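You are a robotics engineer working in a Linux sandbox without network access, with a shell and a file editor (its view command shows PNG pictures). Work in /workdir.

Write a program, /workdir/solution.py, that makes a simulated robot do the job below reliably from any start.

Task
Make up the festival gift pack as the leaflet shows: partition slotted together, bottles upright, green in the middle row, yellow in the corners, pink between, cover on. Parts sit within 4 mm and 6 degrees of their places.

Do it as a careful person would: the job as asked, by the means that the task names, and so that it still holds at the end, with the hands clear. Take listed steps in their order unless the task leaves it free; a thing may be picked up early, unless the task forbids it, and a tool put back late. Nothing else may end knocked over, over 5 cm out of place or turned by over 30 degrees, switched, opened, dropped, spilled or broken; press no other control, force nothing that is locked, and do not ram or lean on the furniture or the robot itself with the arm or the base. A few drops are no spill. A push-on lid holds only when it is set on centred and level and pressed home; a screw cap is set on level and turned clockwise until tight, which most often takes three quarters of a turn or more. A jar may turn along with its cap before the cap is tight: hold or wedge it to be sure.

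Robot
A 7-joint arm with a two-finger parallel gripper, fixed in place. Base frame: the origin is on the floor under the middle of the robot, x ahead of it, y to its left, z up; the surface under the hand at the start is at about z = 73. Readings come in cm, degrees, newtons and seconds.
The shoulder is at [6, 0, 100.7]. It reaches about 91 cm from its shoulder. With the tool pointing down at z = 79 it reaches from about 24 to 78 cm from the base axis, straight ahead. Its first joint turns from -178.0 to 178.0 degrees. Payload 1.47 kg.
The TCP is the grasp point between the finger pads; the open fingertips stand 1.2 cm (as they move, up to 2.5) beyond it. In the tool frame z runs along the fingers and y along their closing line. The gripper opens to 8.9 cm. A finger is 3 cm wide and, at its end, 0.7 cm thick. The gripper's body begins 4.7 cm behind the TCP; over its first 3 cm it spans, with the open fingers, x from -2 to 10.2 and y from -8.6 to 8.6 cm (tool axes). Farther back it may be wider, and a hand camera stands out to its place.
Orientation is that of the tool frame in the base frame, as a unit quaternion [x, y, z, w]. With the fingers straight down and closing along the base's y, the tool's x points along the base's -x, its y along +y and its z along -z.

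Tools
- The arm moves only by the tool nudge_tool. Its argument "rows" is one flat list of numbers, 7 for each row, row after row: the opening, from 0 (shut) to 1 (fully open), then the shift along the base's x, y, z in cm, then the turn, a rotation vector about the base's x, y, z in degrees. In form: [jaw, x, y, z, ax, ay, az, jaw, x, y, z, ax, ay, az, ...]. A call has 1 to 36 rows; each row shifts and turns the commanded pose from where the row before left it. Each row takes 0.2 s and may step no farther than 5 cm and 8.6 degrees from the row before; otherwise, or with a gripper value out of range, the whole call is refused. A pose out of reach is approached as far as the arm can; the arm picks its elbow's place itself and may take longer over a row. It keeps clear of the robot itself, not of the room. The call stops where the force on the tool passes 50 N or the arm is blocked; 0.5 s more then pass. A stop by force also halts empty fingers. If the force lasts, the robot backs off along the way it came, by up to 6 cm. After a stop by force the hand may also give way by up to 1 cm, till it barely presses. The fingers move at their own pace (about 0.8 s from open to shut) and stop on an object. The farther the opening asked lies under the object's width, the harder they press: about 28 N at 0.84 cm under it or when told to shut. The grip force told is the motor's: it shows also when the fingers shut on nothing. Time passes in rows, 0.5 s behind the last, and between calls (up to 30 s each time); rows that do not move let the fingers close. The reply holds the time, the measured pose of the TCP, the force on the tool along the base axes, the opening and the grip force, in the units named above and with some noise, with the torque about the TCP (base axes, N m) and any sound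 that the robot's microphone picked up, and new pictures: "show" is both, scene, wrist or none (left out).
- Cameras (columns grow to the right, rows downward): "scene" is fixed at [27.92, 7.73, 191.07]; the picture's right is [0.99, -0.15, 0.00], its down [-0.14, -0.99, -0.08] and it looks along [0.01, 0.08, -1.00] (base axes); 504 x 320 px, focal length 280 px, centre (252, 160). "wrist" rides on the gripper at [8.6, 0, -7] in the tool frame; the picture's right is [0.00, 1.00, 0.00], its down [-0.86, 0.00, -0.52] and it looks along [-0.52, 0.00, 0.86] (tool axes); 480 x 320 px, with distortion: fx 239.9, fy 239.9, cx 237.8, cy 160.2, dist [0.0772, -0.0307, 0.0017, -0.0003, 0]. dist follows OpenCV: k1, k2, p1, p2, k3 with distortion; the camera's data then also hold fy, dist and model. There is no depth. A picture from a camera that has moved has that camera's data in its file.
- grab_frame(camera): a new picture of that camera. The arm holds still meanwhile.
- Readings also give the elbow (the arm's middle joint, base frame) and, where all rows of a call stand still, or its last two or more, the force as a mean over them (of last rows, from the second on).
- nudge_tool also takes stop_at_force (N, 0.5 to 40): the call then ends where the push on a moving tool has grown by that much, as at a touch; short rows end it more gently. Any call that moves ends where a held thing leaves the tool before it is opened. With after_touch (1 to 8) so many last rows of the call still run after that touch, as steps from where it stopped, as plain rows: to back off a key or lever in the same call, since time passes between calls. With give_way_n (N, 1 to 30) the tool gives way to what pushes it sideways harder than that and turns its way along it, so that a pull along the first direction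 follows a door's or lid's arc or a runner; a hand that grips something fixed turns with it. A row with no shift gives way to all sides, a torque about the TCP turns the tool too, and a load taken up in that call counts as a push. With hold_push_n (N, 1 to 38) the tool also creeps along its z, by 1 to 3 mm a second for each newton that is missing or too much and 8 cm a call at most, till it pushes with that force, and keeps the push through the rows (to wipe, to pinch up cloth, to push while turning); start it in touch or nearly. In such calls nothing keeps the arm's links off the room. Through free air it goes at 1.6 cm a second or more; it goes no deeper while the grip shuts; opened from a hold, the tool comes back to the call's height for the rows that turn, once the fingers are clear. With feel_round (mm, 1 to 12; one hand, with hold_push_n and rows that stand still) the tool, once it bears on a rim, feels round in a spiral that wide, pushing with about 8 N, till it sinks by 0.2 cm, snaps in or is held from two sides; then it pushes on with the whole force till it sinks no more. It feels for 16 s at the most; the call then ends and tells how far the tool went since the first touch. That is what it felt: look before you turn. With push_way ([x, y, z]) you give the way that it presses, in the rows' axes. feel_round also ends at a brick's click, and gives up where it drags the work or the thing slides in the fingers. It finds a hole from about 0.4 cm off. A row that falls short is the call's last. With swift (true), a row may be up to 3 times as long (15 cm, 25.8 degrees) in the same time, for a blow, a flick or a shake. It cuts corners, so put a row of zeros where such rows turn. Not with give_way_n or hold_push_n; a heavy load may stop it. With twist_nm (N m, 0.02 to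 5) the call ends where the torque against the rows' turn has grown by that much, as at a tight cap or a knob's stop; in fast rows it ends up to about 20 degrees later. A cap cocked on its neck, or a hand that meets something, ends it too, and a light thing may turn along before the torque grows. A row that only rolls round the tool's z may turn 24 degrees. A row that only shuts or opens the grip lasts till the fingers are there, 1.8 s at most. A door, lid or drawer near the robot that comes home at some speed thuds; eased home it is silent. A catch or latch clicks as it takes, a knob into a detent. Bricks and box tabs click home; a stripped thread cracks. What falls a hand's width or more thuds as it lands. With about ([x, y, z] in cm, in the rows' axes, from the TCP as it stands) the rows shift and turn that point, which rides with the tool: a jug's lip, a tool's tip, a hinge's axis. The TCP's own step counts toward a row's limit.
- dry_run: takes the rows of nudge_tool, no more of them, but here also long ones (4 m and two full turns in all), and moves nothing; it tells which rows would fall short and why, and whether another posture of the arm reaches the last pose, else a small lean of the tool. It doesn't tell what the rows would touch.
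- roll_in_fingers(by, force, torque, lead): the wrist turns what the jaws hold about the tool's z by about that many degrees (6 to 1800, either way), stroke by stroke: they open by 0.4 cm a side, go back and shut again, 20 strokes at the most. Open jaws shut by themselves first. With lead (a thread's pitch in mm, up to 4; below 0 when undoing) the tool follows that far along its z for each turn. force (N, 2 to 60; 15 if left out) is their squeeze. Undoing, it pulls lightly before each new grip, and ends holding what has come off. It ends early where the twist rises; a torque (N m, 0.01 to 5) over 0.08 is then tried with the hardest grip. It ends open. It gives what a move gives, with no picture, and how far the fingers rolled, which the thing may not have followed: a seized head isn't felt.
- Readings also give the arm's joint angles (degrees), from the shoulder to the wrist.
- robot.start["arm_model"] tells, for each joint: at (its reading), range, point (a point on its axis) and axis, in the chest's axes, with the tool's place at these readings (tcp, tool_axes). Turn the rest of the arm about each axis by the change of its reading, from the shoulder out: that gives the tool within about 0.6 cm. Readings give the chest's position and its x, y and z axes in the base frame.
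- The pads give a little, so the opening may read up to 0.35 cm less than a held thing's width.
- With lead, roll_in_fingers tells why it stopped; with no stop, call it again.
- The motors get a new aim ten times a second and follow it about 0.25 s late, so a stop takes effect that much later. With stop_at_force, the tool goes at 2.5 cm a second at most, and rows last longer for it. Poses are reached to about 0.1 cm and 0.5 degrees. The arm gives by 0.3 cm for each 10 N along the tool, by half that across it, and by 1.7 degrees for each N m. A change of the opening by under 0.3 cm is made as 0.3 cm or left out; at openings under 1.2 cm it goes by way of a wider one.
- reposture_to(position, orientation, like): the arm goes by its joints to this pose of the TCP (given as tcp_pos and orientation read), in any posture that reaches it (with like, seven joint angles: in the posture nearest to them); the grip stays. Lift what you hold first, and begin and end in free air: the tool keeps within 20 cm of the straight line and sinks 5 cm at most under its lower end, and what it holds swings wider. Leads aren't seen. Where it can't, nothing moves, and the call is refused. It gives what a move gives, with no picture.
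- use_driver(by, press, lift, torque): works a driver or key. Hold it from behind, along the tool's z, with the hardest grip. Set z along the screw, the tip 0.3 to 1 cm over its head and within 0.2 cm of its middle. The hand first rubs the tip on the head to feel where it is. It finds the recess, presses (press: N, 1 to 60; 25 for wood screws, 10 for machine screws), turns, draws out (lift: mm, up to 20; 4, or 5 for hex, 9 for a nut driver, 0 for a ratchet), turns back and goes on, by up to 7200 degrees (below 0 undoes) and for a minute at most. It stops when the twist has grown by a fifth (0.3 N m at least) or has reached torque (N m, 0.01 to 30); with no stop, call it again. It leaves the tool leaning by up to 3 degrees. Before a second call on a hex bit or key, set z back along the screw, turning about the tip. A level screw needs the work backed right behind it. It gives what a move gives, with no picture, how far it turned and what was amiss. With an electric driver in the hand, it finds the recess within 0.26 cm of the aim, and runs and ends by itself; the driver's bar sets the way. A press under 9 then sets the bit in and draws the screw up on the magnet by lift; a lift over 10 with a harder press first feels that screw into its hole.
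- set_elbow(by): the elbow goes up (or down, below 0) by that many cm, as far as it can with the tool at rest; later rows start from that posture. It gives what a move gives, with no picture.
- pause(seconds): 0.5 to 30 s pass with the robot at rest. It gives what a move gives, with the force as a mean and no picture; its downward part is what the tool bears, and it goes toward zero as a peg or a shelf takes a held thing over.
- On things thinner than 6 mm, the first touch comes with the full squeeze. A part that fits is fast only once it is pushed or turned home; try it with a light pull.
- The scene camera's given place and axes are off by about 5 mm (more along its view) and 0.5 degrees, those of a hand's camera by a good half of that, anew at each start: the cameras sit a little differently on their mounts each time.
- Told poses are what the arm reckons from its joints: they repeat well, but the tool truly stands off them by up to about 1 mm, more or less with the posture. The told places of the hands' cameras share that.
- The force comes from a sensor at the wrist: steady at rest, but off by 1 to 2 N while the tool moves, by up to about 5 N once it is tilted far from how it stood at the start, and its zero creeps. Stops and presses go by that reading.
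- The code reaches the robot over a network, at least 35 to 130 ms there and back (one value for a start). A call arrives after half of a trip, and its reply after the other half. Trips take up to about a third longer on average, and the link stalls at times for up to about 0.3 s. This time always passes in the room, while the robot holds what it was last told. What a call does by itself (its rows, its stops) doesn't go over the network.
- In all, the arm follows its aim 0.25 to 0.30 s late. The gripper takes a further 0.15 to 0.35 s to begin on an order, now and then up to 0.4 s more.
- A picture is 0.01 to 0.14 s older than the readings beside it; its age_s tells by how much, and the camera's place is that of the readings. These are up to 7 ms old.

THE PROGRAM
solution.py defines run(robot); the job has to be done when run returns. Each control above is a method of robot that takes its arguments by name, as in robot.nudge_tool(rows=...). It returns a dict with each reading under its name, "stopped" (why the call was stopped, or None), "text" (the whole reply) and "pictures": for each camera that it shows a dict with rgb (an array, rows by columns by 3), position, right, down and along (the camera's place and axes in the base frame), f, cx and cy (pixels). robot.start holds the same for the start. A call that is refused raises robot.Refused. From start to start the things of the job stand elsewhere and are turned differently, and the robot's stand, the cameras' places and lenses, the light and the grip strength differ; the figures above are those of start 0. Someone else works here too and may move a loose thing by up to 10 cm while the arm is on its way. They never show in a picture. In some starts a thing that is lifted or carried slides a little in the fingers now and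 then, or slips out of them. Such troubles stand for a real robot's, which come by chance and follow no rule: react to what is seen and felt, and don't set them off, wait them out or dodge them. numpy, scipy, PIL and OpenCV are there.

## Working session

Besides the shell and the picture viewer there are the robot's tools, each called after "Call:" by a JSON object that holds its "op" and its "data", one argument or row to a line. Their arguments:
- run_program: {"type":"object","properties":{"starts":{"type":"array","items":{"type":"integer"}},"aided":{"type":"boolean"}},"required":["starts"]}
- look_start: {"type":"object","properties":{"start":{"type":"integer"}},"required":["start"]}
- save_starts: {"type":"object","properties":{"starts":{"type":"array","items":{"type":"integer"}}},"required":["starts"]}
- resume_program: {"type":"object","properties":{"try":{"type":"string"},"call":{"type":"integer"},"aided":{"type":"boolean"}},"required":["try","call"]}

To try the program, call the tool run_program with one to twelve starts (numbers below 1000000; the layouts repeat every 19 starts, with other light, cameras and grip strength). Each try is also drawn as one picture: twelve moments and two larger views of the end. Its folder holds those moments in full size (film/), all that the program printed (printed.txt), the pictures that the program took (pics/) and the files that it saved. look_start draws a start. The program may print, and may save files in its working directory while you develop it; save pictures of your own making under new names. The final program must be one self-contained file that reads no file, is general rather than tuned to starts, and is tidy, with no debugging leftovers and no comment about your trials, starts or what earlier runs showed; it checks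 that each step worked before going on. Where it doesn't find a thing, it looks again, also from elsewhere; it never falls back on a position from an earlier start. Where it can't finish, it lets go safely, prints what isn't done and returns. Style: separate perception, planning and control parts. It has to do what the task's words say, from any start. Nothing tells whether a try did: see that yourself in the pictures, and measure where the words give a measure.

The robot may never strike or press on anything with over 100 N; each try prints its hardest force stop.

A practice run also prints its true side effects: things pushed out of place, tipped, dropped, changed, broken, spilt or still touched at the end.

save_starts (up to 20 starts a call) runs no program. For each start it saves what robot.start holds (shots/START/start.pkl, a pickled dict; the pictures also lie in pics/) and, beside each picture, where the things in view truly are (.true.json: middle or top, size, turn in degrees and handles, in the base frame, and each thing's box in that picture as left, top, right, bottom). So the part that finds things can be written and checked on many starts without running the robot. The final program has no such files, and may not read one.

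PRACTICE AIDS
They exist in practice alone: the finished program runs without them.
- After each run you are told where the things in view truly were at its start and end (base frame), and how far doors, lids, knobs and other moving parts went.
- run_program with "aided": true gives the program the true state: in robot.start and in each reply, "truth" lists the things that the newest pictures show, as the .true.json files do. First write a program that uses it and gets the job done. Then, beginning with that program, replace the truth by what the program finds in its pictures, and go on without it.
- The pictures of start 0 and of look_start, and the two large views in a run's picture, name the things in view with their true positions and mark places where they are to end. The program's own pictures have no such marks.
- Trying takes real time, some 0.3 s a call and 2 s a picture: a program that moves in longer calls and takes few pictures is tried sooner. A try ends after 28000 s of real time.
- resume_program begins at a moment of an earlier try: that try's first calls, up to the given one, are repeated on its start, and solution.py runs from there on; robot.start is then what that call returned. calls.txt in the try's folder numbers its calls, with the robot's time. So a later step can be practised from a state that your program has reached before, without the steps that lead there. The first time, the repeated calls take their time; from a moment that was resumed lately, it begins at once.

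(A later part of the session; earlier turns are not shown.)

View /workdir/v/a.png

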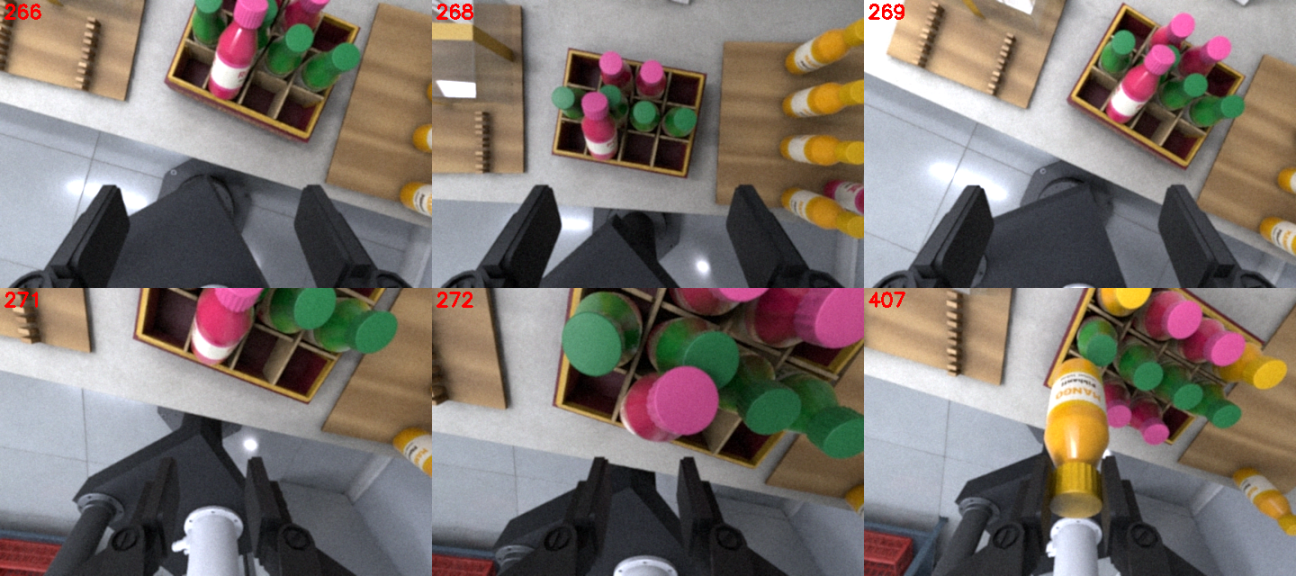

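```bash
cd /workdir; ls; wc -l src/*.py; cat build.sh; cat L.py
```

```text
L.py
build.sh
cl.py
crop.py
dbg.py
e1.py
e2.py
e3.py
e4.py
e5.py
ed.py
endcheck.py
final.py
g1.py
g2.py
g3.py
lg.py
mont.py
moved.py
moves.py
p1.py
per.py
pics
proto.py
rep.py
replay.py
runs
sheet.py
shots
show.py
solution.py
src
src_v1
src_v2
src_v3a
src_v3b
src_v3pre
start0
states
t0.py
t1.py
t2.py
t20.py
t21.py
t22.py
t23.py
t24.py
t25.py
t26.py
t27.py
t28.py
t29.py
t3.py
t30.py
t31.py
t32.py
t33.py
t34.py
t4.py
t40.py
t41.py
t42.py
t5.py
t50.py
t51.py
t52.py
t53.py
t54.py
t55.py
t56.py
t57.py
t58.py
t6.py
t60.py
t61.py
t62.py
t63.py
t64.py
t7.py
t8.py
t9.py
v
x0.npy
x1.npy
xlib.py
   167 src/a_head.py
   545 src/b_see.py
   169 src/b_stray.py
   433 src/c_plan.py
   734 src/d_ctl.py
     9 src/x_exp.py
    34 src/y_drop.py
    38 src/z_dev.py
  2129 total
#!/bin/bash
# dev build: solution.py with logging.  "./build.sh final": the clean program.  "./build.sh drop SEED [extra.py]": drops parts on purpose
cd /workdir; cat src/a_head.py src/b_see.py src/b_stray.py src/c_plan.py src/d_ctl.py > /tmp/all.py
grep -v '^ *note(' /tmp/all.py > final.py
(cat /tmp/all.py; printf '\n\ndef note(*words):\n    pass\n') > per.py
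if [ "$1" = final ]; then cp final.py solution.py
elif [ "$1" = drop ]; then (cat /tmp/all.py src/y_drop.py $3; echo "SEED = $2"; cat src/z_dev.py) > solution.py
else cat /tmp/all.py src/z_dev.py > solution.py; fi
python -c "import solution, final, per"
import pickle,re,numpy as np,cv2
import per as P
from per import *
from dbg import overlay
from sheet import sheet
np.set_printoptions(suppress=True,linewidth=200,precision=2)
import glob
def load(d): return pickle.load(open(d+'/start.pkl','rb')),[c for f in sorted(glob.glob(d+'/calls[0-9]*.pkl')) for c in pickle.load(open(f,'rb'))]
class Run:
    def __init__(s,name):
        s.d='/workdir/runs/'+name; s.start,s.calls=load(s.d); s.log=open(s.d+'/log.txt').read().split('\n')
        s.cam=Camera(s.start); s.pics=[k+1 for k,c in enumerate(s.calls) if 'wrist' in c[2].get('pictures',{})]
        s.cam.balance([s.view(k).raw for k in s.pics[:3]])
        for l in s.log:
            if 'calibrated' in l: s.cam.correction=np.array(re.search(r'\[(.*?)\]',l).group(1).split(),float)
    def r(s,k): return s.calls[k-1][2]
    def view(s,k): return View(s.cam,s.r(k))
    def at(s,word): return [int(l.split()[0][1:]) for l in s.log if l.startswith('#') and (l.split(' ',1)[1]+' ').startswith(word+' ')]
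    def truth(s,k,name=''): return [t for t in s.r(k).get('truth',[]) if name in t['name']]
```

```bash
cd /workdir; cat src/d_ctl.py
```

```text
# =============================================================================
# Control: the arm
# =============================================================================
class Mishap(Exception):
    """A step went wrong in a way that another attempt may mend."""


class OutOfReach(Mishap):
    """The arm fell short of its aim."""


class GiveUp(Exception):
    """The job can't be carried on."""


@dataclass
class Load:
    """The part in the fingers."""
    handling: Handling
    held: np.ndarray            # its pose in the tool's frame
    way: list                   # the tool's poses by which it came from where it waited


class Arm:
    """Moves the tool along paths and keeps the latest readings."""

    def __init__(self, robot, camera, planner):
        self.robot, self.camera, self.planner = robot, camera, planner
        self.reply = robot.start
        self.aim = self.pose    # the pose that the arm was last told to hold
        self.opening = self.gap
        self.load = None

    @property
    def pose(self):
        return tool_pose(self.reply)

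    @property
    def gap(self):
        return self.reply['finger_gap']

    @property
    def force(self):
        return np.array(self.reply.get('mean force', self.reply['wrist_force']), float)

    def follow(self, path, opening=None, rest=0, look=False, **options):
        """Runs through a path's poses, then stands for rest rows. Tells whether it touched nothing."""
        if opening is not None:
            self.opening = opening
        path = list(path) + [path[-1]] * rest
        while path:
            rows = self.next_rows(path)
            if look and not path:
                options['show'] = 'wrist'
            self.reply = self.robot.nudge_tool(rows=rows, **options)
            self.take_stock(settled=rest >= 2 and not path)
            if self.reply['stopped']:
                if 'stop_at_force' in options:
                    return False
                raise Mishap(f"the arm was stopped: {self.reply['stopped']}")
        return True

    def next_rows(self, path):
        """Takes as much off the front of a path as one call can run, and moves the aim there."""
        rows = []
        while path and len(rows) < 36:
            steps = steady(self.aim, path[0], 4.9)
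            turn = (rotation_of(steps[0]) * rotation_of(self.aim).inv()).as_rotvec(degrees=True)
            rows.append([min(1.0, self.opening / FULL_GAP), *(steps[0][:3, 3] - self.aim[:3, 3]), *turn])
            self.aim = steps[0]
            if len(steps) == 1:
                path.pop(0)
        return [float(value) for row in rows for value in row]

    def take_stock(self, settled):
        """Brings the aim into line with the readings, and notices if the load is gone."""
        length, turn = separation(self.aim, self.pose)
        if turn > (0.6 if settled else 2.0):
            self.aim = self.pose
        elif self.reply['stopped'] or length > (0.13 if settled else 0.8):
            note('resync', length) if not self.reply['stopped'] else None
            self.aim = frame(self.pose[:3, 3], turn=rotation_of(self.aim))
        if self.load and self.gap < self.load.handling.width / 2:
            self.load = None
            raise Mishap('the part slipped out of the fingers')
        if length > 1.5 and not self.reply['stopped']:
            raise OutOfReach('the arm fell short of its aim')

    def glide(self, goal, pace=2.5, **options):
        self.follow(straight(self.aim, goal, pace), **options)

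    def swing(self, goal, pace=2.8, **options):
        self.follow(self.planner.swing(self.aim, goal, pace), **options)

    def rise(self, z):
        """Goes up to a height: straight at first, then as the arm's reach allows."""
        if self.aim[2, 3] < z - 0.5:
            free = raised(self.aim, min(6.0, z - self.aim[2, 3]))
            top = self.planner.within_reach(at_least(free, z))
            try:
                self.follow(straight(self.aim, free, 1.5) + straight(free, top, 2.5))
            except OutOfReach:
                self.glide(top)

    def travel(self, goal):
        """Takes the empty hand through free air, and brings the elbow back up."""
        try:
            self.reply = self.robot.reposture_to(position=goal[:3, 3].tolist(),
                                                 orientation=rotation_of(goal).as_quat().tolist(),
                                                 like=self.planner.posture(goal).tolist())
        except self.robot.Refused:
            self.swing(goal)
        else:
            self.aim = goal
            self.take_stock(settled=False)

    def view_from(self, pose, opening=None):
        self.swing(pose, 2.2 if self.load else 2.8, opening=opening, rest=2, look=True)
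        return self.view()

    def view(self):
        """What the wrist camera showed at the end of the last move."""
        return View(self.camera, self.reply)

    def touches(self, goal, force, pace=0.4):
        """Creeps toward a goal. Tells whether it met something on the way."""
        return not self.follow(steady(self.aim, goal, pace), stop_at_force=force)

    def creep(self, goal):
        """Creeps to a goal, trying once more after a touch. Tells whether it got there, or very nearly."""
        return any(not self.touches(goal, 5.0) or separation(self.pose, goal)[0] < 0.7 for _ in range(2))

    def lower_into(self, seat, slide):
        """Lowers the load till it stands, at most slide over the seat, and presses it home. Tells whether it could."""
        tare, below = self.force, raised(seat, -0.5)
        for _ in range(8):
            top = at_least(below, self.aim[2, 3])
            near = raised(below, min(top[2, 3] - below[2, 3], 0.9))
            if self.follow([top] + steady(top, near, 0.35) + steady(near, below, 0.15), stop_at_force=3.5):
                return False
            note('down', self.pose[:3, 3] - seat[:3, 3])
            if self.pose[2, 3] - seat[2, 3] < slide:
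                return self.press(raised(below, -0.2), tare)
            if not self.ease_past(tare):
                return False
            below[:2, 3] = self.aim[:2, 3]
        return False

    def press(self, goal, tare):
        """Presses the load down lightly, and eases off again. Tells whether it was borne."""
        if self.touches(goal, 7.0, 0.15):
            return True
        borne = self.force[2] - tare[2] > 3.0
        self.follow([raised(self.aim, self.pose[2, 3] - self.aim[2, 3])])
        return borne

    def ease_past(self, tare):
        """Presses lightly on what the load has caught on and yields sideways. Tells whether it came free."""
        step = np.array([0, 0, -0.12])
        for _ in range(7):
            self.follow([shifted(self.aim, step)], rest=3)
            push = self.force - tare
            note('  press', self.pose[:3, 3], push, self.reply['torque'])
            if step[2] < 0 and push[2] < 0.7 and np.linalg.norm(push[:2]) < 1.0:
                return True
            step = np.r_[np.clip(0.06 * push[:2], -0.1, 0.1), -0.12 if push[2] < 2.8 else 0.0 if push[2] < 4.0 else 0.08]
        return False

    def let_go(self):
        opening, self.load = self.load.handling.opening, None
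        try:
            self.follow([self.aim], opening, rest=3)
        except Mishap:          # a stop halts the fingers too
            self.follow([self.aim], opening, rest=3)


# =============================================================================
# Control: looking for things
# =============================================================================
class Lookout:
    """Takes the camera about and keeps track of where things are."""

    def __init__(self, arm, places):
        self.arm, self.camera, self.planner = arm, arm.camera, arm.planner
        self.cells = [place for place in places if place.handling is BOTTLE]
        self.table = TABLE_Z
        self.base = self.rack = self.cover = None
        self.crate = []         # where caps were seen at first
        self.racked = []        # (kind, pose) of the strips that were last seen in the rack
        self.slotted = []       # the places that hold their strips
        self.waiting = []       # (colour, pose) of the bottles that aren't packed yet
        self.packed = {}        # for each cell that holds its bottle, the bottle's pose in the base's frame

    def point(self, position, height):
        return np.array([*position[:2], self.table + height])

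    def fly_over(self, pose):
        """Takes the empty hand over the top of everything till it is above a pose."""
        self.arm.rise(self.table + TRAVEL_HEIGHT)
        self.arm.travel(self.planner.within_reach(at_least(pose, self.table + TRAVEL_HEIGHT)))

    def go_to(self, pose, opening):
        self.fly_over(pose)
        self.arm.swing(pose, opening=opening, rest=2)

    def visit(self, stations, opening=None):
        """Takes the empty hand to each station, and yields the views."""
        self.fly_over(stations[0])
        for station in stations:
            try:
                yield self.arm.view_from(station, opening)
            except OutOfReach:
                yield self.arm.view_from(self.arm.aim)

    def survey(self):
        """Looks along the table till it has seen the base, the cover, the strips and the bottles."""
        self.arm.rise(self.table + 39)
        views, caps, racks = [], [], []
        for bearing in (40, 0, 80, -40, 20, 60, 120, -20, 100):
            station = self.planner.station(self.planner.around(bearing, 56, self.table), 54)
            view, = self.visit([station], FULL_GAP)
            views.append(view)
            self.camera.balance([seen.raw for seen in views])
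            if self.base is None and (found := find_base(view, self.table + BASE_HEIGHT)):
                self.base = found.pose
            if self.cover is None and (found := find_cover(view, self.table + BOARD + COVER_HEIGHT)):
                self.cover = found.pose
            if found := find_rack(view, self.table + BOARD + STRIP_HEIGHT):
                racks.append(found)
            caps += [f.pose[:3, 3] for _, f in find_caps([view], *view.footprint(self.table + BOARD + BOTTLE_HEIGHT))]
            if len(views) >= 3 and self.base is not None and self.cover is not None and racks and len(caps) >= 10:
                self.rack = max(racks, key=lambda rack: rack[0])[1]
                self.crate = [cap for cap in caps if apart(frame(cap), self.base) > 15] or caps
                return
        raise GiveUp('not all of the parts could be found')

    def calibrate(self):
        """Learns the camera's true seat and the table's height from the empty base."""
        for _ in range(3):
            centre, stations = self.base[:3, 3], []
            for twist, lean, distance, aside in ((0, 0, 33, 0), (80, 0, 33, 7), (80, 29, 29, -7), (0, 29, 27, 0),
                                                 (-80, 29, 29, 7), (-80, 0, 33, -7), (0, 15, 34, 9)):
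                heading = self.planner.homeward(centre) + twist
                stations.append(self.planner.station(centre + aside * unit(heading + 90), distance, heading, lean))
            found = calibrate(self.camera, list(self.visit(stations)), self.base)
            note('calibrated', self.camera.correction, found)
            if found.holds(0.85):
                self.base, self.table = found.pose, found.pose[2, 3] - BASE_HEIGHT
                return
            self.camera.correction = np.zeros(6)
            self.seek_base()
        raise GiveUp('the base could not be measured')

    # ---- the base ------------------------------------------------------------
    def fit_base(self, views, guess):
        """The base's fit near a guess, allowing for all that is known to hide it."""
        load = self.arm.load
        through_cover = load is not None and load.handling is COVER
        for view in views:
            view.bottles = [pose for _, pose in self.waiting]
            if through_cover:
                view.cover = view.tool @ load.held
            elif load and load.handling is BOTTLE:
                view.bottles.append(view.tool @ load.held)
        caps = self.packed.values()
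        shape = CapShape([cap[:3, 3] for cap in caps]) if through_cover else BaseShape(caps)
        found = fit(views, shape, guess, (0.5, 0.5, 0, 0, 0, 2))
        note('base', found)
        return found

    def update_base(self, views):
        """Measures the base where it was, or wherever else the last view shows it. Tells whether it could."""
        def sure(candidate):
            return candidate.holds(0.5, 30) and candidate.doubt[:2].max() < 0.04

        found = self.fit_base(views, self.base)
        if not sure(found) and (elsewhere := find_base(views[-1], self.base[2, 3], yaw_of(self.base), self.packed.values())):
            found = self.fit_base(views[-1:], raised(elsewhere.pose, self.base[2, 3] - elsewhere.pose[2, 3]))
        if sure(found):
            self.base = found.pose
        return sure(found)

    def seek_base(self):
        stations = self.planner.stations_round(self.base[:3, 3], 34)
        if not any(self.update_base([view]) for view in self.visit(stations, FULL_GAP)):
            raise GiveUp('the base could not be found again')

    def in_base(self, pose):
        return (np.abs(transform(inverse(self.base), pose[:3, 3])[:2]) < LIP_HALF).all()

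    # ---- the parts that wait -------------------------------------------------
    def board(self):
        """The middle of the top of the board with the rack and the cover; its y axis points to the table's edge."""
        rack = frame(self.point(self.rack[:3, 3], BOARD), yaw_of(self.rack))
        return nearest_way_round(rack, yaw_of(self.cover)) @ frame((0, -RACK_ON_BOARD, 0))

    def neighbours(self, strip):
        return [(kind, pose) for kind, pose in self.racked if is_another(1.0, strip, [pose])]

    def obstacles(self, strip, floor=BOARD + COMB):
        """What stands round a strip, and a floor at a height over the table."""
        strips = self.neighbours(strip) + [(place.kind, self.base @ place.pose) for place in self.slotted]
        walls = [(self.base @ frame(unit(90 * side) * (LIP_HALF[side % 2] + 0.5), 90 * side), (0.5, LIP_HALF[1 - side % 2] + 1.0))
                 for side in range(4)]
        return Obstacles([(frame(self.point(strip[:3, 3], floor)), (99, 99)), (raised(self.board(), -0.4), BOARD_HALF),
                          (self.cover, COVER_HALF), (raised(self.cover, KNOB_HEIGHT), (KNOB_RADIUS,) * 2)] + walls
                         + [(pose, (STRIP_LENGTH[kind] / 2, STRIP_THICKNESS / 2)) for kind, pose in strips]
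                         + [(frame(cap), (3, 3)) for cap in self.crate if apart(frame(cap), strip) < 30])

    def standing_strips(self, kind):
        """Yields the poses of the strips of a kind in the rack, in the order in which they are best taken."""
        centre = self.point(self.rack[:3, 3], BOARD + STRIP_HEIGHT)
        heading = yaw_of(nearest_way_round(self.rack, self.planner.homeward(centre)))
< truncated lines 314-440 >
... self.planner = Planner(robot.start, camera)
        self.arm = Arm(robot, camera, self.planner)
        self.places = leaflet()
        self.to_do = list(self.places)
        self.lookout = Lookout(self.arm, self.places)

    def run(self):
        self.lookout.survey()
        self.lookout.calibrate()
        self.lookout.seek_cover()
        while self.to_do:
            if self.to_do[0] not in self.lookout.packed:
                self.fill(self.to_do[0])
                self.tidy()
            self.to_do.pop(0)

    def fill(self, place):
        pick = self.pick_strip if place.handling is STRIP else self.pick_bottle if place.handling is BOTTLE else self.pick_cover
        for failures in range(10):
            with self.attempt(place):
                if not (failures and place.handling is STRIP and self.pick_fallen_strip(place)):
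                    pick(place)
                self.put(place)
            if self.lookout.inspect(place):
                if place.handling is STRIP:
                    self.lookout.slotted.append(place)
                return
            self.lookout.waiting = []
        raise GiveUp(f'the {place.name} could not be put in its place')

    def tidy(self):
        """Centres the bottles that have shifted in their cells."""
        for _ in range(2):
            for cell in self.lookout.off_centre():
                with self.attempt(cell):
                    self.centre_bottle(cell)
                self.lookout.inspect(cell)

    @contextlib.contextmanager
    def attempt(self, place):
        try:
            yield
        except Mishap as mishap:
            print(f'{place.name}: {mishap}')
            note('MISHAP', mishap)
            self.withdraw()

    # ---- picking -------------------------------------------------------------
    def pick_strip(self, place):
        lookout = self.lookout
        for part in lookout.standing_strips(place.kind):
            if grip := lookout.obstacles(part).choose(self.planner.rack_grips(part, place, lookout.base), part):
                break
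        else:
            raise Mishap(f'no {place.name} stands free in the rack')
        view = self.arm.view_from(grip.hover(part, 5.6), grip.opening)
        found = fit([view], StripShape(place.kind), part, (0, 0.3, 0, 0, 0, 0), (0.3, 0.15))
        note('strip hover', grip.lean, grip.depth, grip.aside, grip.lead_in[0].depth, grip.lead_in[0].askew, found)
        if not found.holds(0.5):
            raise Mishap('the strip is no longer where it was')
        lookout.racked = lookout.neighbours(part)
        self.take(found.pose, grip, place)

    def pick_bottle(self, place):
        self.take(*self.approach_bottle(self.lookout.next_bottle(place.kind), place), place)

    def approach_bottle(self, part, place):
        """Brings the open fingers over a bottle's cap. Returns its exact pose and the grip for it."""
        grip = self.planner.bottle_grip(part, place, self.lookout.base)
        stations = [shifted(grip.pose(part), 5 * unit(yaw_of(grip.pose(part))) + [0, 0, 11]), raised(grip.pose(part), 3.9)]
        views = list(self.lookout.visit(stations, BOTTLE.opening))
        found = fit_cap(views, part)
        note('cap', grip.lean, found)
        if not found.holds() or place.kind not in [colour_at(view, found.pose) for view in views]:
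            raise Mishap('the bottle is no longer where it was')
        return found.pose, grip

    def pick_cover(self, place):
        if not self.lookout.seek_cover():
            raise GiveUp('the cover could not be found again')
        part = self.lookout.cover
        grip = self.planner.cover_grip(part, place, self.lookout.base)
        view = self.arm.view_from(raised(grip.pose(part), 4.5), COVER.opening)
        found = fit([view], CoverShape, part, (0.3, 0.3, 0.3, 0, 0, 1))
        note('cover hover', grip.lean, found)
        if not found.holds():
            raise Mishap('the cover is no longer where it was')
        self.take(found.pose, grip, place)

    def take(self, part, grip, place):
        """Grasps a part and lifts it to the carrying height."""
        way = self.planner.way_out(grip, part, place, self.lookout.base)
        self.grasp(part, grip, place.handling, way)
        self.arm.follow([pose for start, end, pace in zip(way, way[1:], (1.2, 2.0, 2.0)) for pose in straight(start, end, pace)])
        if self.arm.gap > 1.1 * place.handling.width + 0.2:
            raise Mishap('the part does not sit right in the fingers')

    def grasp(self, part, grip, handling, way):
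        """Shuts the fingers on a part from just above it."""
        arm = self.arm
        if not all(arm.creep(pose) for pose in grip.way_in(part)):
            raise Mishap('the fingers met something on their way down')
        arm.follow([arm.aim], 0.0, rest=5)
        note('gripped', arm.gap, (inverse(arm.pose) @ part)[:3, 3])
        if arm.gap < handling.width / 2:
            arm.follow([arm.aim], grip.opening, rest=3)
            raise Mishap('the fingers did not get hold of the part')
        arm.load = Load(handling, grip.held(part, arm.pose), way)

    # ---- placing -------------------------------------------------------------
    def put(self, place):
        """Sets the load into its place; where it jams, the base is measured anew and the aim varied."""
        arm, lookout = self.arm, self.lookout
        turn, _ = self.planner.way_round(place, lookout.base, arm.load.held)

        def seat(x=0.0, y=0.0):
            return lookout.base @ place.pose @ frame((x, y, 0), turn) @ inverse(arm.load.held)

        for offset in ((0, 0), (0, 0), (0.13, 0), (-0.13, 0), (0, 0.15), (0, -0.15)):
            stations = self.planner.stations_over_base(raised(seat(), place.drop), lookout.base)
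            if not any(lookout.update_base([self.look_past_load(station)]) for station in stations):
                raise Mishap('the base is no longer where it was')
            over = raised(seat(*offset), place.drop)
            arm.swing(over, 2.0, rest=2)
            if arm.touches(raised(seat(*offset), place.handling.entry + 1.6), 5.0, 0.5):
                raise Mishap('something is in the way over the pack')
            if arm.lower_into(seat(*offset), place.handling.slide):
                note('home', True, (arm.pose - seat())[:3, 3])
                arm.let_go()
                return
            note('AGAIN')
            arm.rise(over[2, 3])
        raise Mishap('the part does not go into its place')

    def centre_bottle(self, cell):
        part, grip = self.approach_bottle(self.lookout.base @ self.lookout.packed[cell], cell)
        self.set_over(part, grip, BOTTLE, (self.lookout.base @ cell.pose)[:3, 3])

    def set_over(self, part, grip, handling, position):
        """Lifts a part a little and sets it down again at a position close by."""
        arm, start = self.arm, grip.pose(part)
        self.grasp(part, grip, handling, [start] + [raised(start, 0.8)] * 3)
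        seat = shifted(start, position - transform(arm.pose, arm.load.held[:3, 3]))
        note('CENTRE', (seat - start)[:3, 3])
        arm.follow(straight(arm.aim, raised(start, 0.8), 0.4) + straight(raised(start, 0.8), raised(seat, 0.8), 0.2))
        if not arm.lower_into(seat, handling.slide):
            raise Mishap('the part does not settle')
        arm.let_go()

    def look_past_load(self, station):
        """The view from a station. If the cover is held, the view also tells how it now sits in the fingers."""
        view, load = self.arm.view_from(station), self.arm.load
        if load.handling is COVER:
            found = fit([view], CoverShape, view.tool @ load.held, (0.3, 0.3, 1, 1, 1, 3))
            note('in hand', found.support, (inverse(view.tool @ load.held) @ found.pose)[:3, 3], separation(view.tool @ load.held, found.pose)[1])
            if found.holds():
                load.held = inverse(view.tool) @ found.pose
        return view

    # ---- when something went wrong -------------------------------------------
    def pick_fallen_strip(self, place):
        """Takes up a strip of the place's kind that has fallen. Tells whether there was one."""
        lookout = self.lookout
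        lookout.seek_cover()
        part = lookout.seek_fallen_strip(place.kind, sum(other.kind == place.kind for other in self.to_do))
        if part is None:
            return False
        grip = self.face_grip(part, place.kind)
        if grip is None and lies_flat(part) and self.pinch_edges(part, place.kind):
            part = self.lay_on_cover(part)
            grip = self.face_grip(part, place.kind)
        if grip is None:
            self.make_room(part, place.kind)
            raise Mishap('the fingers had no room round the fallen strip')
        note('raising', part, roll_of(part), 'lean', grip.lean, 'depth', grip.depth, 'askew', grip.askew, 'along', grip.along, grip.opening)
        lookout.go_to(grip.hover(part, 10), grip.opening)
        self.take(part, grip, place)
        self.regrip(place, grip.turn)
        return True

    def face_grip(self, part, kind):
        return self.lookout.obstacles(part).choose(self.planner.face_grips(part, kind, self.lookout.cover), part)

    def pinch_edges(self, part, kind):
        """Takes up a lying strip by its edges. Tells whether it could."""
        arm, lookout, face = self.arm, self.lookout, face_of(part)
        grips = self.planner.edge_grips(face, kind, face_of(lookout.cover @ jutting_from_cover(part)))
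        grip = lookout.obstacles(part, floor=-9).choose(grips, face)
        if grip is None:
            return False
        lookout.go_to(grip.hover(face, 10), grip.opening)
        if not arm.creep(grip.hover(face, 0.9)):
            return False
        bearing = {}
        if arm.touches(grip.hover(face, -1.2), 3.0, 0.15):      # the fingertips have to stay on the table as they close
            bearing = {'hold_push_n': 4.0}
            arm.follow([arm.aim], rest=8, **bearing)
        note('edge touch', bearing, grip.lean, grip.along, grip.askew, roll_of(face), (inverse(grip.pose(face)) @ arm.pose)[:3, 3], arm.force)
        arm.follow([arm.aim], grip.opening - 1.8, rest=5, **bearing)
        note('edges', arm.gap, arm.force, (inverse(grip.pose(face)) @ arm.pose)[:3, 3])
        start = arm.aim
        if arm.gap < arm.opening + 0.3:
            arm.follow([raised(start, 1.0)], grip.opening, rest=3)
            return False
        clear = self.planner.within_reach(at_least(start, lookout.table + CARRY_HEIGHT + 4))
        arm.load = Load(FLAT_STRIP, grip.held(face, arm.pose), [start, clear, clear, clear])
        arm.follow(straight(start, raised(start, 1.5), 0.4))
        arm.opening = 0.0
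        arm.rise(clear[2, 3])
        return True

    def lay_on_cover(self, part):
        """Lays the pinched strip where the fingers can get round it, and returns its new pose."""
        rest = jutting_from_cover(part)
        return self.set_on_cover([face_of(rest)]) @ inverse(face_of(rest)) @ rest

    def regrip(self, place, turn):
        """Stands the held strip on the cover, between the open fingers, and takes it anew by its middle."""
        part = self.set_on_cover([STANDING_ON_COVER, STANDING_ON_COVER @ frame(yaw=180)])
        self.take(part, self.planner.strip_grip(part, place, self.lookout.base, [turn]), place)

    def set_on_cover(self, poses):
        """Sets the load down at the handiest of some poses on the cover, and returns where it now is."""
        arm = self.arm
        part = self.planner.spot_on_cover(self.lookout.cover, poses, arm.load.held)
        seat = part @ inverse(arm.load.held)
        arm.swing(self.planner.within_reach(raised(seat, 5)), 2.0, rest=2)
        if not arm.touches(raised(seat, 1.5), 4.0) and not arm.touches(raised(seat, -1.5), 4.0, 0.25):
            raise Mishap('the cover is no longer where it was')
        note('laid', (arm.pose - seat)[:3, 3])
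        arm.let_go()
        return part

    def make_room(self, part, kind):
        """Moves the cover away from a fallen strip, or slides the strip away from what it lies against."""
        lookout, cover = self.lookout, self.lookout.cover
        board = lookout.board()
        side = -np.sign(transform(inverse(board), lookout.base[:3, 3])[0])
        shift = side * 5.0 - transform(inverse(board), cover[:3, 3])[0]
        x, y, _ = np.abs(transform(inverse(cover), face_of(part)[:3, 3])) - [*COVER_HALF, 0]
        if side * shift > 1.5 and 0 < max(x, y) < 9:
            note('SHIFT COVER', shift)
            grip = self.planner.cover_grip(cover, self.places[-1], lookout.base)
            lookout.go_to(grip.hover(cover, 4), grip.opening)
            self.set_over(cover, grip, COVER, transform(cover, (shift, 0, 0)))
        elif lies_flat(part):
            self.slide(part, kind)
        else:
            raise GiveUp('a strip has fallen where the fingers cannot get round it')

    def slide(self, part, kind):
        """Draws a lying strip along under the shut fingertips."""
        arm, lookout = self.arm, self.lookout
        face, obstacles = levelled(face_of(part)), lookout.obstacles(part, floor=-9)
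        shift = self.planner.freeing_shift(face, kind, obstacles, lookout.board())
        grip = None if shift is None else obstacles.choose(self.planner.touching_grips(face, kind, shift), face)
        note('SLIDE', shift, grip)
        if grip is None:
            raise GiveUp('a strip has fallen where the fingers cannot get round it')
        lookout.go_to(grip.hover(face, 5), grip.opening)
        if arm.touches(grip.hover(face, -1.5), 3.0, 0.25):
            arm.follow([arm.aim] * 3 + straight(arm.aim, shifted(arm.aim, shift), 0.25), hold_push_n=4.0)

    def withdraw(self):
        """Puts back what the hand holds, if anything, and takes the hand up into free air."""
        arm = self.arm
        try:
            if arm.load:
                start, lifted, clear, inner = arm.load.way
                arm.rise(inner[2, 3])
                arm.swing(inner, 2.0)
                arm.follow(straight(inner, clear, 2.0) + straight(clear, lifted, 2.0))
                arm.touches(raised(start, -0.3), 4.0)
        except Mishap as mishap:
            print(f'While putting a part back: {mishap}')
            if arm.load:
                arm.touches(raised(arm.aim, self.lookout.table + 3 - arm.aim[2, 3]), 4.0)
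        if arm.load:
            arm.let_go()
        for _ in range(3):
            with contextlib.suppress(Mishap):
                arm.rise(self.lookout.table + TRAVEL_HEIGHT)


def run(robot):
    job = Job(robot)
    try:
        job.run()
    except (GiveUp, Mishap, robot.Refused) as trouble:
        print(f'Stopped: {trouble}.')
        print('Not put in place:', ', '.join(place.name for place in job.to_do))
        with contextlib.suppress(Mishap, robot.Refused):
            job.withdraw()
    else:
        print('The gift pack is made up.')
```

```bash
cd /workdir; sed -n 310,445p src/d_ctl.py
```

```text
    def standing_strips(self, kind):
        """Yields the poses of the strips of a kind in the rack, in the order in which they are best taken."""
        centre = self.point(self.rack[:3, 3], BOARD + STRIP_HEIGHT)
        heading = yaw_of(nearest_way_round(self.rack, self.planner.homeward(centre)))
        for k, view in enumerate(self.visit(self.planner.stations_round(centre, 24, heading), FULL_GAP)):
            half, turn = (6, 6) if k == 0 else (14, 30)
            self.racked = [strip for strip in find_strips(view, frame(centre, heading), (half, half), turn)
                           if not self.in_base(strip[1])]
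            note('strips', self.racked)
            if len(self.racked) == STRIP_COUNT:
                self.rack = frame(np.median([pose[:3, 3] for _, pose in self.racked], 0), yaw_of(self.racked[0][1]))
            for pose in sorted((pose for other, pose in self.racked if other == kind), key=lambda pose: -apart(pose, self.cover)):
                close = self.arm.view_from(self.planner.station(pose[:3, 3], 21, yaw_of(pose)))
                found = fit([close], StripShape(kind), pose, (0.5, 0.5, 0, 0, 0, 2), (0.3, 0.15))
                note('strip', found)
                if found.holds(0.4):
                    yield found.pose

    def seek_fallen_strip(self, kind, count):
        """The pose of a strip that has fallen; None if count of its kind stand in the rack, or if none is found."""
        rack, base = self.rack[:3, 3], self.base[:3, 3]
        known = None
        for spot in (rack, (rack + base) / 2, base):
            views = list(self.visit(self.planner.stations_aslant(self.point(spot, 4)), FULL_GAP))
            guesses = []
            if known is None:
                standing, askew = sort_rack(views, frame(self.point(rack, BOARD + STRIP_HEIGHT), yaw_of(self.rack)))
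                note('standing', count, ' '.join(k for k, _ in standing))
                if sum(other == kind for other, _ in standing) >= count:
                    return None
                hidden = [strip for strip in self.racked if all(apart(strip[1], pose) > 1.2 for _, pose in standing)]
                self.racked = standing + hidden
                known = [pose for _, pose in self.racked] + [self.base @ place.pose for place in self.slotted]
                guesses = [(0.0, pose) for other, pose in askew if other == kind]
            guesses = [(score, pose) for score, pose in find_fallen_strips(views, kind, self.table) if score > 0.3] + guesses
            note('fallen', guesses)
            for pose in [pose for score, pose in guesses if is_another(score, pose, known)][:3]:
                middle = transform(pose, (0, 0, -STRIP_HEIGHT / 2))
                heading = self.planner.homeward(middle) + wrap(yaw_along(pose) - self.planner.homeward(middle), 180)
                score, pose = measure_strip(list(self.visit(self.planner.stations_aslant(middle, heading))), kind, pose)
                if pose is not None and is_another(score, pose, known):
                    return pose
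        return None

    def count_bottles(self):
        """Lists the bottles that aren't packed, looking from more sides while some are missing."""
        centre = self.point(np.median(self.crate, 0), BOARD + BOTTLE_HEIGHT)
        stations = self.planner.stations_round(centre - 6 * unit(self.planner.bearing(centre)), 37)
        views, self.waiting = [], []
        for view in self.visit(stations, FULL_GAP):
            views.append(view)
            if len(views) < 3:
                continue
            for colour, found in find_caps(views[-3:], frame(centre), (32, 32)):
                known = [pose for _, pose in self.waiting] + [self.base @ pose for pose in self.packed.values()]
                if all(apart(found.pose, pose) > 2.5 for pose in known):
                    self.waiting.append((colour, found.pose))
            note('bottles', [(c, p[:3, 3]) for c, p in self.waiting])
            if len(self.waiting) + len(self.packed) >= BOTTLE_COUNT:
                break

    def next_bottle(self, colour):
        """Strikes the bottle of a colour that is nearest to the base off the list, and returns its pose."""
        if all(other != colour for other, _ in self.waiting):
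            self.count_bottles()
        choices = [k for k, (other, _) in enumerate(self.waiting) if other == colour]
        if not choices:
            raise GiveUp(f'no upright {colour} bottle could be found')
        return self.waiting.pop(min(choices, key=lambda k: apart(self.waiting[k][1], self.base)))[1]

    def seek_cover(self):
        """Measures the cover, whether it still waits or lies on the pack. Tells whether it could."""
        heights = (BOARD + COVER_HEIGHT, BASE_HEIGHT - LEDGE_DEPTH + COVER_HEIGHT)
        stations = [self.planner.stations_round(self.point(pose[:3, 3], height), 26)
                    for pose, height in zip((self.cover, self.base), heights)]
        for view in self.visit([station for pair in zip(*stations) for station in pair], FULL_GAP):
            for height in heights:
                if found := find_cover(view, self.table + height):
                    note('cover', found)
                    self.cover = nearest_way_round(found.pose, self.planner.bearing(found.pose[:3, 3]) + 90)
                    return True
        return False

    # ---- the parts that were put in ------------------------------------------
    def inspect(self, place):
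        """Looks at a place from two sides, and if need be from two more. Tells whether its part sits in it."""
        for distance, aside, turn in ((24, 5, 90), (28, 7, 45)):
            seat = self.base @ place.pose
            centre = seat[:3, 3] - 4 * unit(self.planner.bearing(seat[:3, 3]))
            stations = [self.planner.station(centre + side * aside * unit(yaw_of(seat) + turn), distance) for side in (1, -1)]
            views = list(self.visit(stations, FULL_GAP))
            if place.handling is not COVER and not self.update_base(views):
                self.seek_base()
            elif place in self.review_cells(views) if place.handling is BOTTLE else self.shows(views, place):
                return True
        return False

    def review_cells(self, views):
        """Measures the bottles that the views show in cells of their colour, and returns those cells."""
        caps = find_caps(views, self.base @ frame((0, 0, BOTTLE_HEIGHT - BASE_DEPTH)), np.add(LIP_HALF, 1))
        seen = {cell: inverse(self.base) @ found.pose for colour, found in caps for cell in self.cells
                if colour == cell.kind and separation(self.base @ cell.pose, found.pose)[0] < 0.8}
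        note('cells', len(seen), len(self.packed), [(self.cells.index(c), (p - c.pose)[:3, 3]) for c, p in seen.items()])
        self.packed.update(seen)
        return seen

    def off_centre(self):
        """The cells whose bottles stand too far from their middles."""
        return [cell for cell, pose in self.packed.items() if apart(pose, cell.pose) > 0.25]

    def shows(self, views, place):
        """Whether the views show a strip or the cover in its place."""
        seat = self.base @ place.pose
        if place.handling is STRIP:
            found = fit(views, StripShape(place.kind), seat, (0, 0.3, 0.3, 0, 0, 1), (0.3, 0.15))
        else:
            found = fit(views, CoverShape, seat, (0.3, 0.3, 0.5, 2, 2, 2))
        length, turn = separation(seat, found.pose)
        note('inspect', place.kind, found.support, (inverse(seat) @ found.pose)[:3, 3], turn)
        return found.holds() and length < 0.4 and turn < 2.0


# =============================================================================
# Control: the job
# =============================================================================
class Job:
    """Fills the leaflet's places one by one."""

    def __init__(self, robot):
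        camera = Camera(robot.start)
        self.planner = Planner(robot.start, camera)
        self.arm = Arm(robot, camera, self.planner)
        self.places = leaflet()
        self.to_do = list(self.places)
        self.lookout = Lookout(self.arm, self.places)
```

```bash
cd /workdir; cat src/a_head.py; cat src/z_dev.py
```

```text
"""Makes up the festival gift pack: partition, twelve bottles, cover.

Lengths are in cm, angles in degrees, forces in N. A pose is a 4 x 4 matrix in
the base frame. A part's own frame sits in the middle of its top face, with x
along its length and z up.
"""
import contextlib
import functools
import itertools
import math
from dataclasses import dataclass, replace

import cv2
import numpy as np
from scipy.ndimage import gaussian_filter1d, map_coordinates
from scipy.optimize import least_squares
from scipy.spatial.transform import Rotation

# =============================================================================
# The parts and the hand
# =============================================================================
TABLE_Z = 73.0                  # first guess; the base gives the true height
BOARD = 0.8                     # thickness of the boards that the parts wait on
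BOARD_HALF = (13.0, 15.0)       # of the board with the rack and the cover
RACK_ON_BOARD = 9.4             # from its middle, toward the table's edge
COMB = 1.5                      # height of the rack's teeth

BASE_HEIGHT = 6.0               # the base's frame is level with its gold lip
BASE_DEPTH = 5.2
LIP_HALF = (10.45, 7.8)
LIP_SECTION = np.array([[0, 0], [0, -1.0], [0.3, 0], [0.6, -0.45], [0.6, -1.0]])
LEDGE_DEPTH = 1.0               # the cover stands on the ledge round the lip
PITCH = 5.3                     # from cell to cell

STRIP_COUNT = 5
STRIP_HEIGHT = 6.0
STRIP_THICKNESS = 0.3
STRIP_SPACING = 2.3             # in the rack
STRIP_TOPS = {                  # the stretches of each strip's upper edge
    'long': [(-10.25, -5.8), (-4.8, -0.5), (0.5, 4.8), (5.8, 10.25)],
    'short': [(-7.55, 7.55)],
}
STRIP_LENGTH = {'long': 20.7, 'short': 15.4}
STRIP_SLOTS = {                 # their middles, along the strip and up from its centre
    'long': [(-PITCH, 1.5), (0, 1.5), (PITCH, 1.5)],
    'short': [(-PITCH / 2, -1.5), (PITCH / 2, -1.5)],
}

BOTTLE_COUNT = 12
BOTTLE_HEIGHT = 12.4
CAP_RADIUS = 1.41               # at the rim of its top
CAP_ROUNDING = 0.1              # how far that rim lies under the top
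BOTTLE_PROFILE = ([0, 1.8, 2.2, 5.0, BOTTLE_HEIGHT], [1.5, 1.5, 1.3, 2.25, 2.25])
COLOURS = ('green', 'pink', 'yellow')

COVER_HEIGHT = 9.0
COVER_HALF = (11.45, 8.8)
RIBBON_HALF_WIDTH = 1.1
KNOB_RADIUS = 1.85
KNOB_HEIGHT = 2.5

FULL_GAP = 8.88
FINGER_HALF_WIDTH = 1.5
FINGER_PROFILE = ([0, 0.85, 0.9, 4.3, 7.1],             # distances from its tip,
                  [0.75, 0.75, 1.42, 1.42, 4.4],        # its thickness there
                  [FINGER_HALF_WIDTH] * 2 + [1.0] * 3)  # and half its width
FINGERTIP = 2.45                # how far nearly shut fingers reach beyond the TCP


# =============================================================================
# Geometry
# =============================================================================
def frame(position=(0, 0, 0), yaw=0.0, turn=None):
    """The pose at a position, turned by yaw about z or by a Rotation."""
    pose = np.eye(4)
    if turn is None:
        turn = Rotation.from_euler('z', yaw, degrees=True)
    pose[:3, :3] = turn.as_matrix()
    pose[:3, 3] = position
    return pose


def small_move(six):
    """The pose for a shift and a rotation vector."""
    return frame(six[:3], turn=Rotation.from_rotvec(six[3:], degrees=True))


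def small_moves(sixes):
    """The poses for an array of shifts and rotation vectors."""
    poses = np.tile(np.eye(4), (len(sixes), 1, 1))
    poses[:, :3, :3] = Rotation.from_rotvec(sixes[:, 3:], degrees=True).as_matrix()
    poses[:, :3, 3] = sixes[:, :3]
    return poses


def rolled(angle):
    """The turn about x."""
    return small_move((0, 0, 0, angle, 0, 0))


def shifted(pose, shift):
    """The pose moved along the base's axes."""
    return frame(shift) @ pose


def raised(pose, height):
    return shifted(pose, (0, 0, height))


def inverse(pose):
    return np.linalg.inv(pose)


def transform(pose, points):
    return np.asarray(points, float) @ pose[:3, :3].T + pose[:3, 3]


def rotation_of(pose):
    return Rotation.from_matrix(pose[:3, :3])


def yaw_of(pose):
    """The yaw, taken from the y axis so that a lean about y doesn't change it."""
    return math.degrees(math.atan2(-pose[0, 1], pose[1, 1]))


def yaw_along(pose):
    """The yaw, taken from the x axis so that a roll about x doesn't change it."""
    return math.degrees(math.atan2(pose[1, 0], pose[0, 0]))


def tilt_of(pose):
    return math.degrees(math.acos(min(1.0, abs(pose[2, 2]))))


def roll_of(pose):
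    """How far a pose is turned about its own x axis."""
    return math.degrees(math.atan2(pose[2, 1], pose[2, 2]))


def wrap(angle, period=360.0):
    return (angle + period / 2) % period - period / 2


def normalised(vectors):
    return vectors / (np.linalg.norm(vectors, axis=-1, keepdims=True) + 1e-9)


def unit(angle):
    """The level unit vector at an angle from x."""
    return np.array([math.cos(math.radians(angle)), math.sin(math.radians(angle)), 0.0])


def nearest_way_round(pose, yaw):
    """The pose of a part whose two ends are alike, named so that its yaw is nearest to the one given."""
    return pose @ frame(yaw=180 * round(wrap(yaw - yaw_of(pose)) / 180))


def levelled(pose):
    return frame(pose[:3, 3], yaw_along(pose))


def apart(a, b):
    """The level distance between two poses."""
    return float(np.linalg.norm(a[:2, 3] - b[:2, 3]))




# ---- development wrapper ----
import pickle, traceback
np.set_printoptions(suppress=True, linewidth=220, precision=2)
_LOG = []; _CALLS = []
def _fmt(w):
    if isinstance(w, Fit):
        return f"[{w.pose[:3,3]} yaw {yaw_of(w.pose):.1f} tilt {tilt_of(w.pose):.1f} sup {w.support:.2f} n {w.matches} sd {np.round(w.doubt,3)}]"
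    if isinstance(w, np.ndarray) and w.shape == (4, 4):
        return f"<{w[:3,3]} yaw {yaw_of(w):.1f} tilt {tilt_of(w):.1f}>"
    if isinstance(w, (float, np.floating)): return f"{w:.2f}"
    if isinstance(w, (list, tuple)): return '(' + ' '.join(_fmt(x) for x in w) + ')'
    return str(w)
def note(*words):
    _LOG.append(f"#{len(_CALLS)} " + ' '.join(_fmt(w) for w in words))
class _Spy:
    def __init__(s, robot): s._r = robot; s.start = robot.start; s.Refused = robot.Refused
    def __getattr__(s, name):
        f = getattr(s._r, name)
        def g(**k):
            try: r = f(**k)
            except s.Refused as e:
                _LOG.append(f"   REFUSED {name} {e}"); raise
            _CALLS.append((name, k, r))
            extra = [l for l in r['text'].split('\n') if l.split(':')[0] not in ('time_s','tcp_pos','orientation','wrist_force','torque','finger_gap','gripper_force','joint angles','elbow','chest position','chest axes','mean force',"joints allow a turn about the tool's z of")]
            extra=[e for e in extra if 'changed by as much' not in e and 'stops so far' not in e]
            if extra or r['stopped'] and 'changed by as much' not in r['stopped']: _LOG.append(f"   #{len(_CALLS)} t={r['time_s']} {r['tcp_pos']} gap {r['finger_gap']} stop={(r['stopped'] or '')[:60]} {[e[:150] for e in extra if not e.startswith('stopped in row')]}")
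            return r
        return g
_run = run
def run(robot):
    try: _run(_Spy(robot))
    except Exception: 
        _LOG.append(traceback.format_exc()); print(traceback.format_exc()[-600:])
    open('log.txt', 'w').write('\n'.join(_LOG) + '\n')
    pickle.dump(robot.start, open('start.pkl', 'wb'))
    for k in range(0, len(_CALLS), 100): pickle.dump(_CALLS[k:k + 100], open(f'calls{k // 100:02d}.pkl', 'wb'))
```

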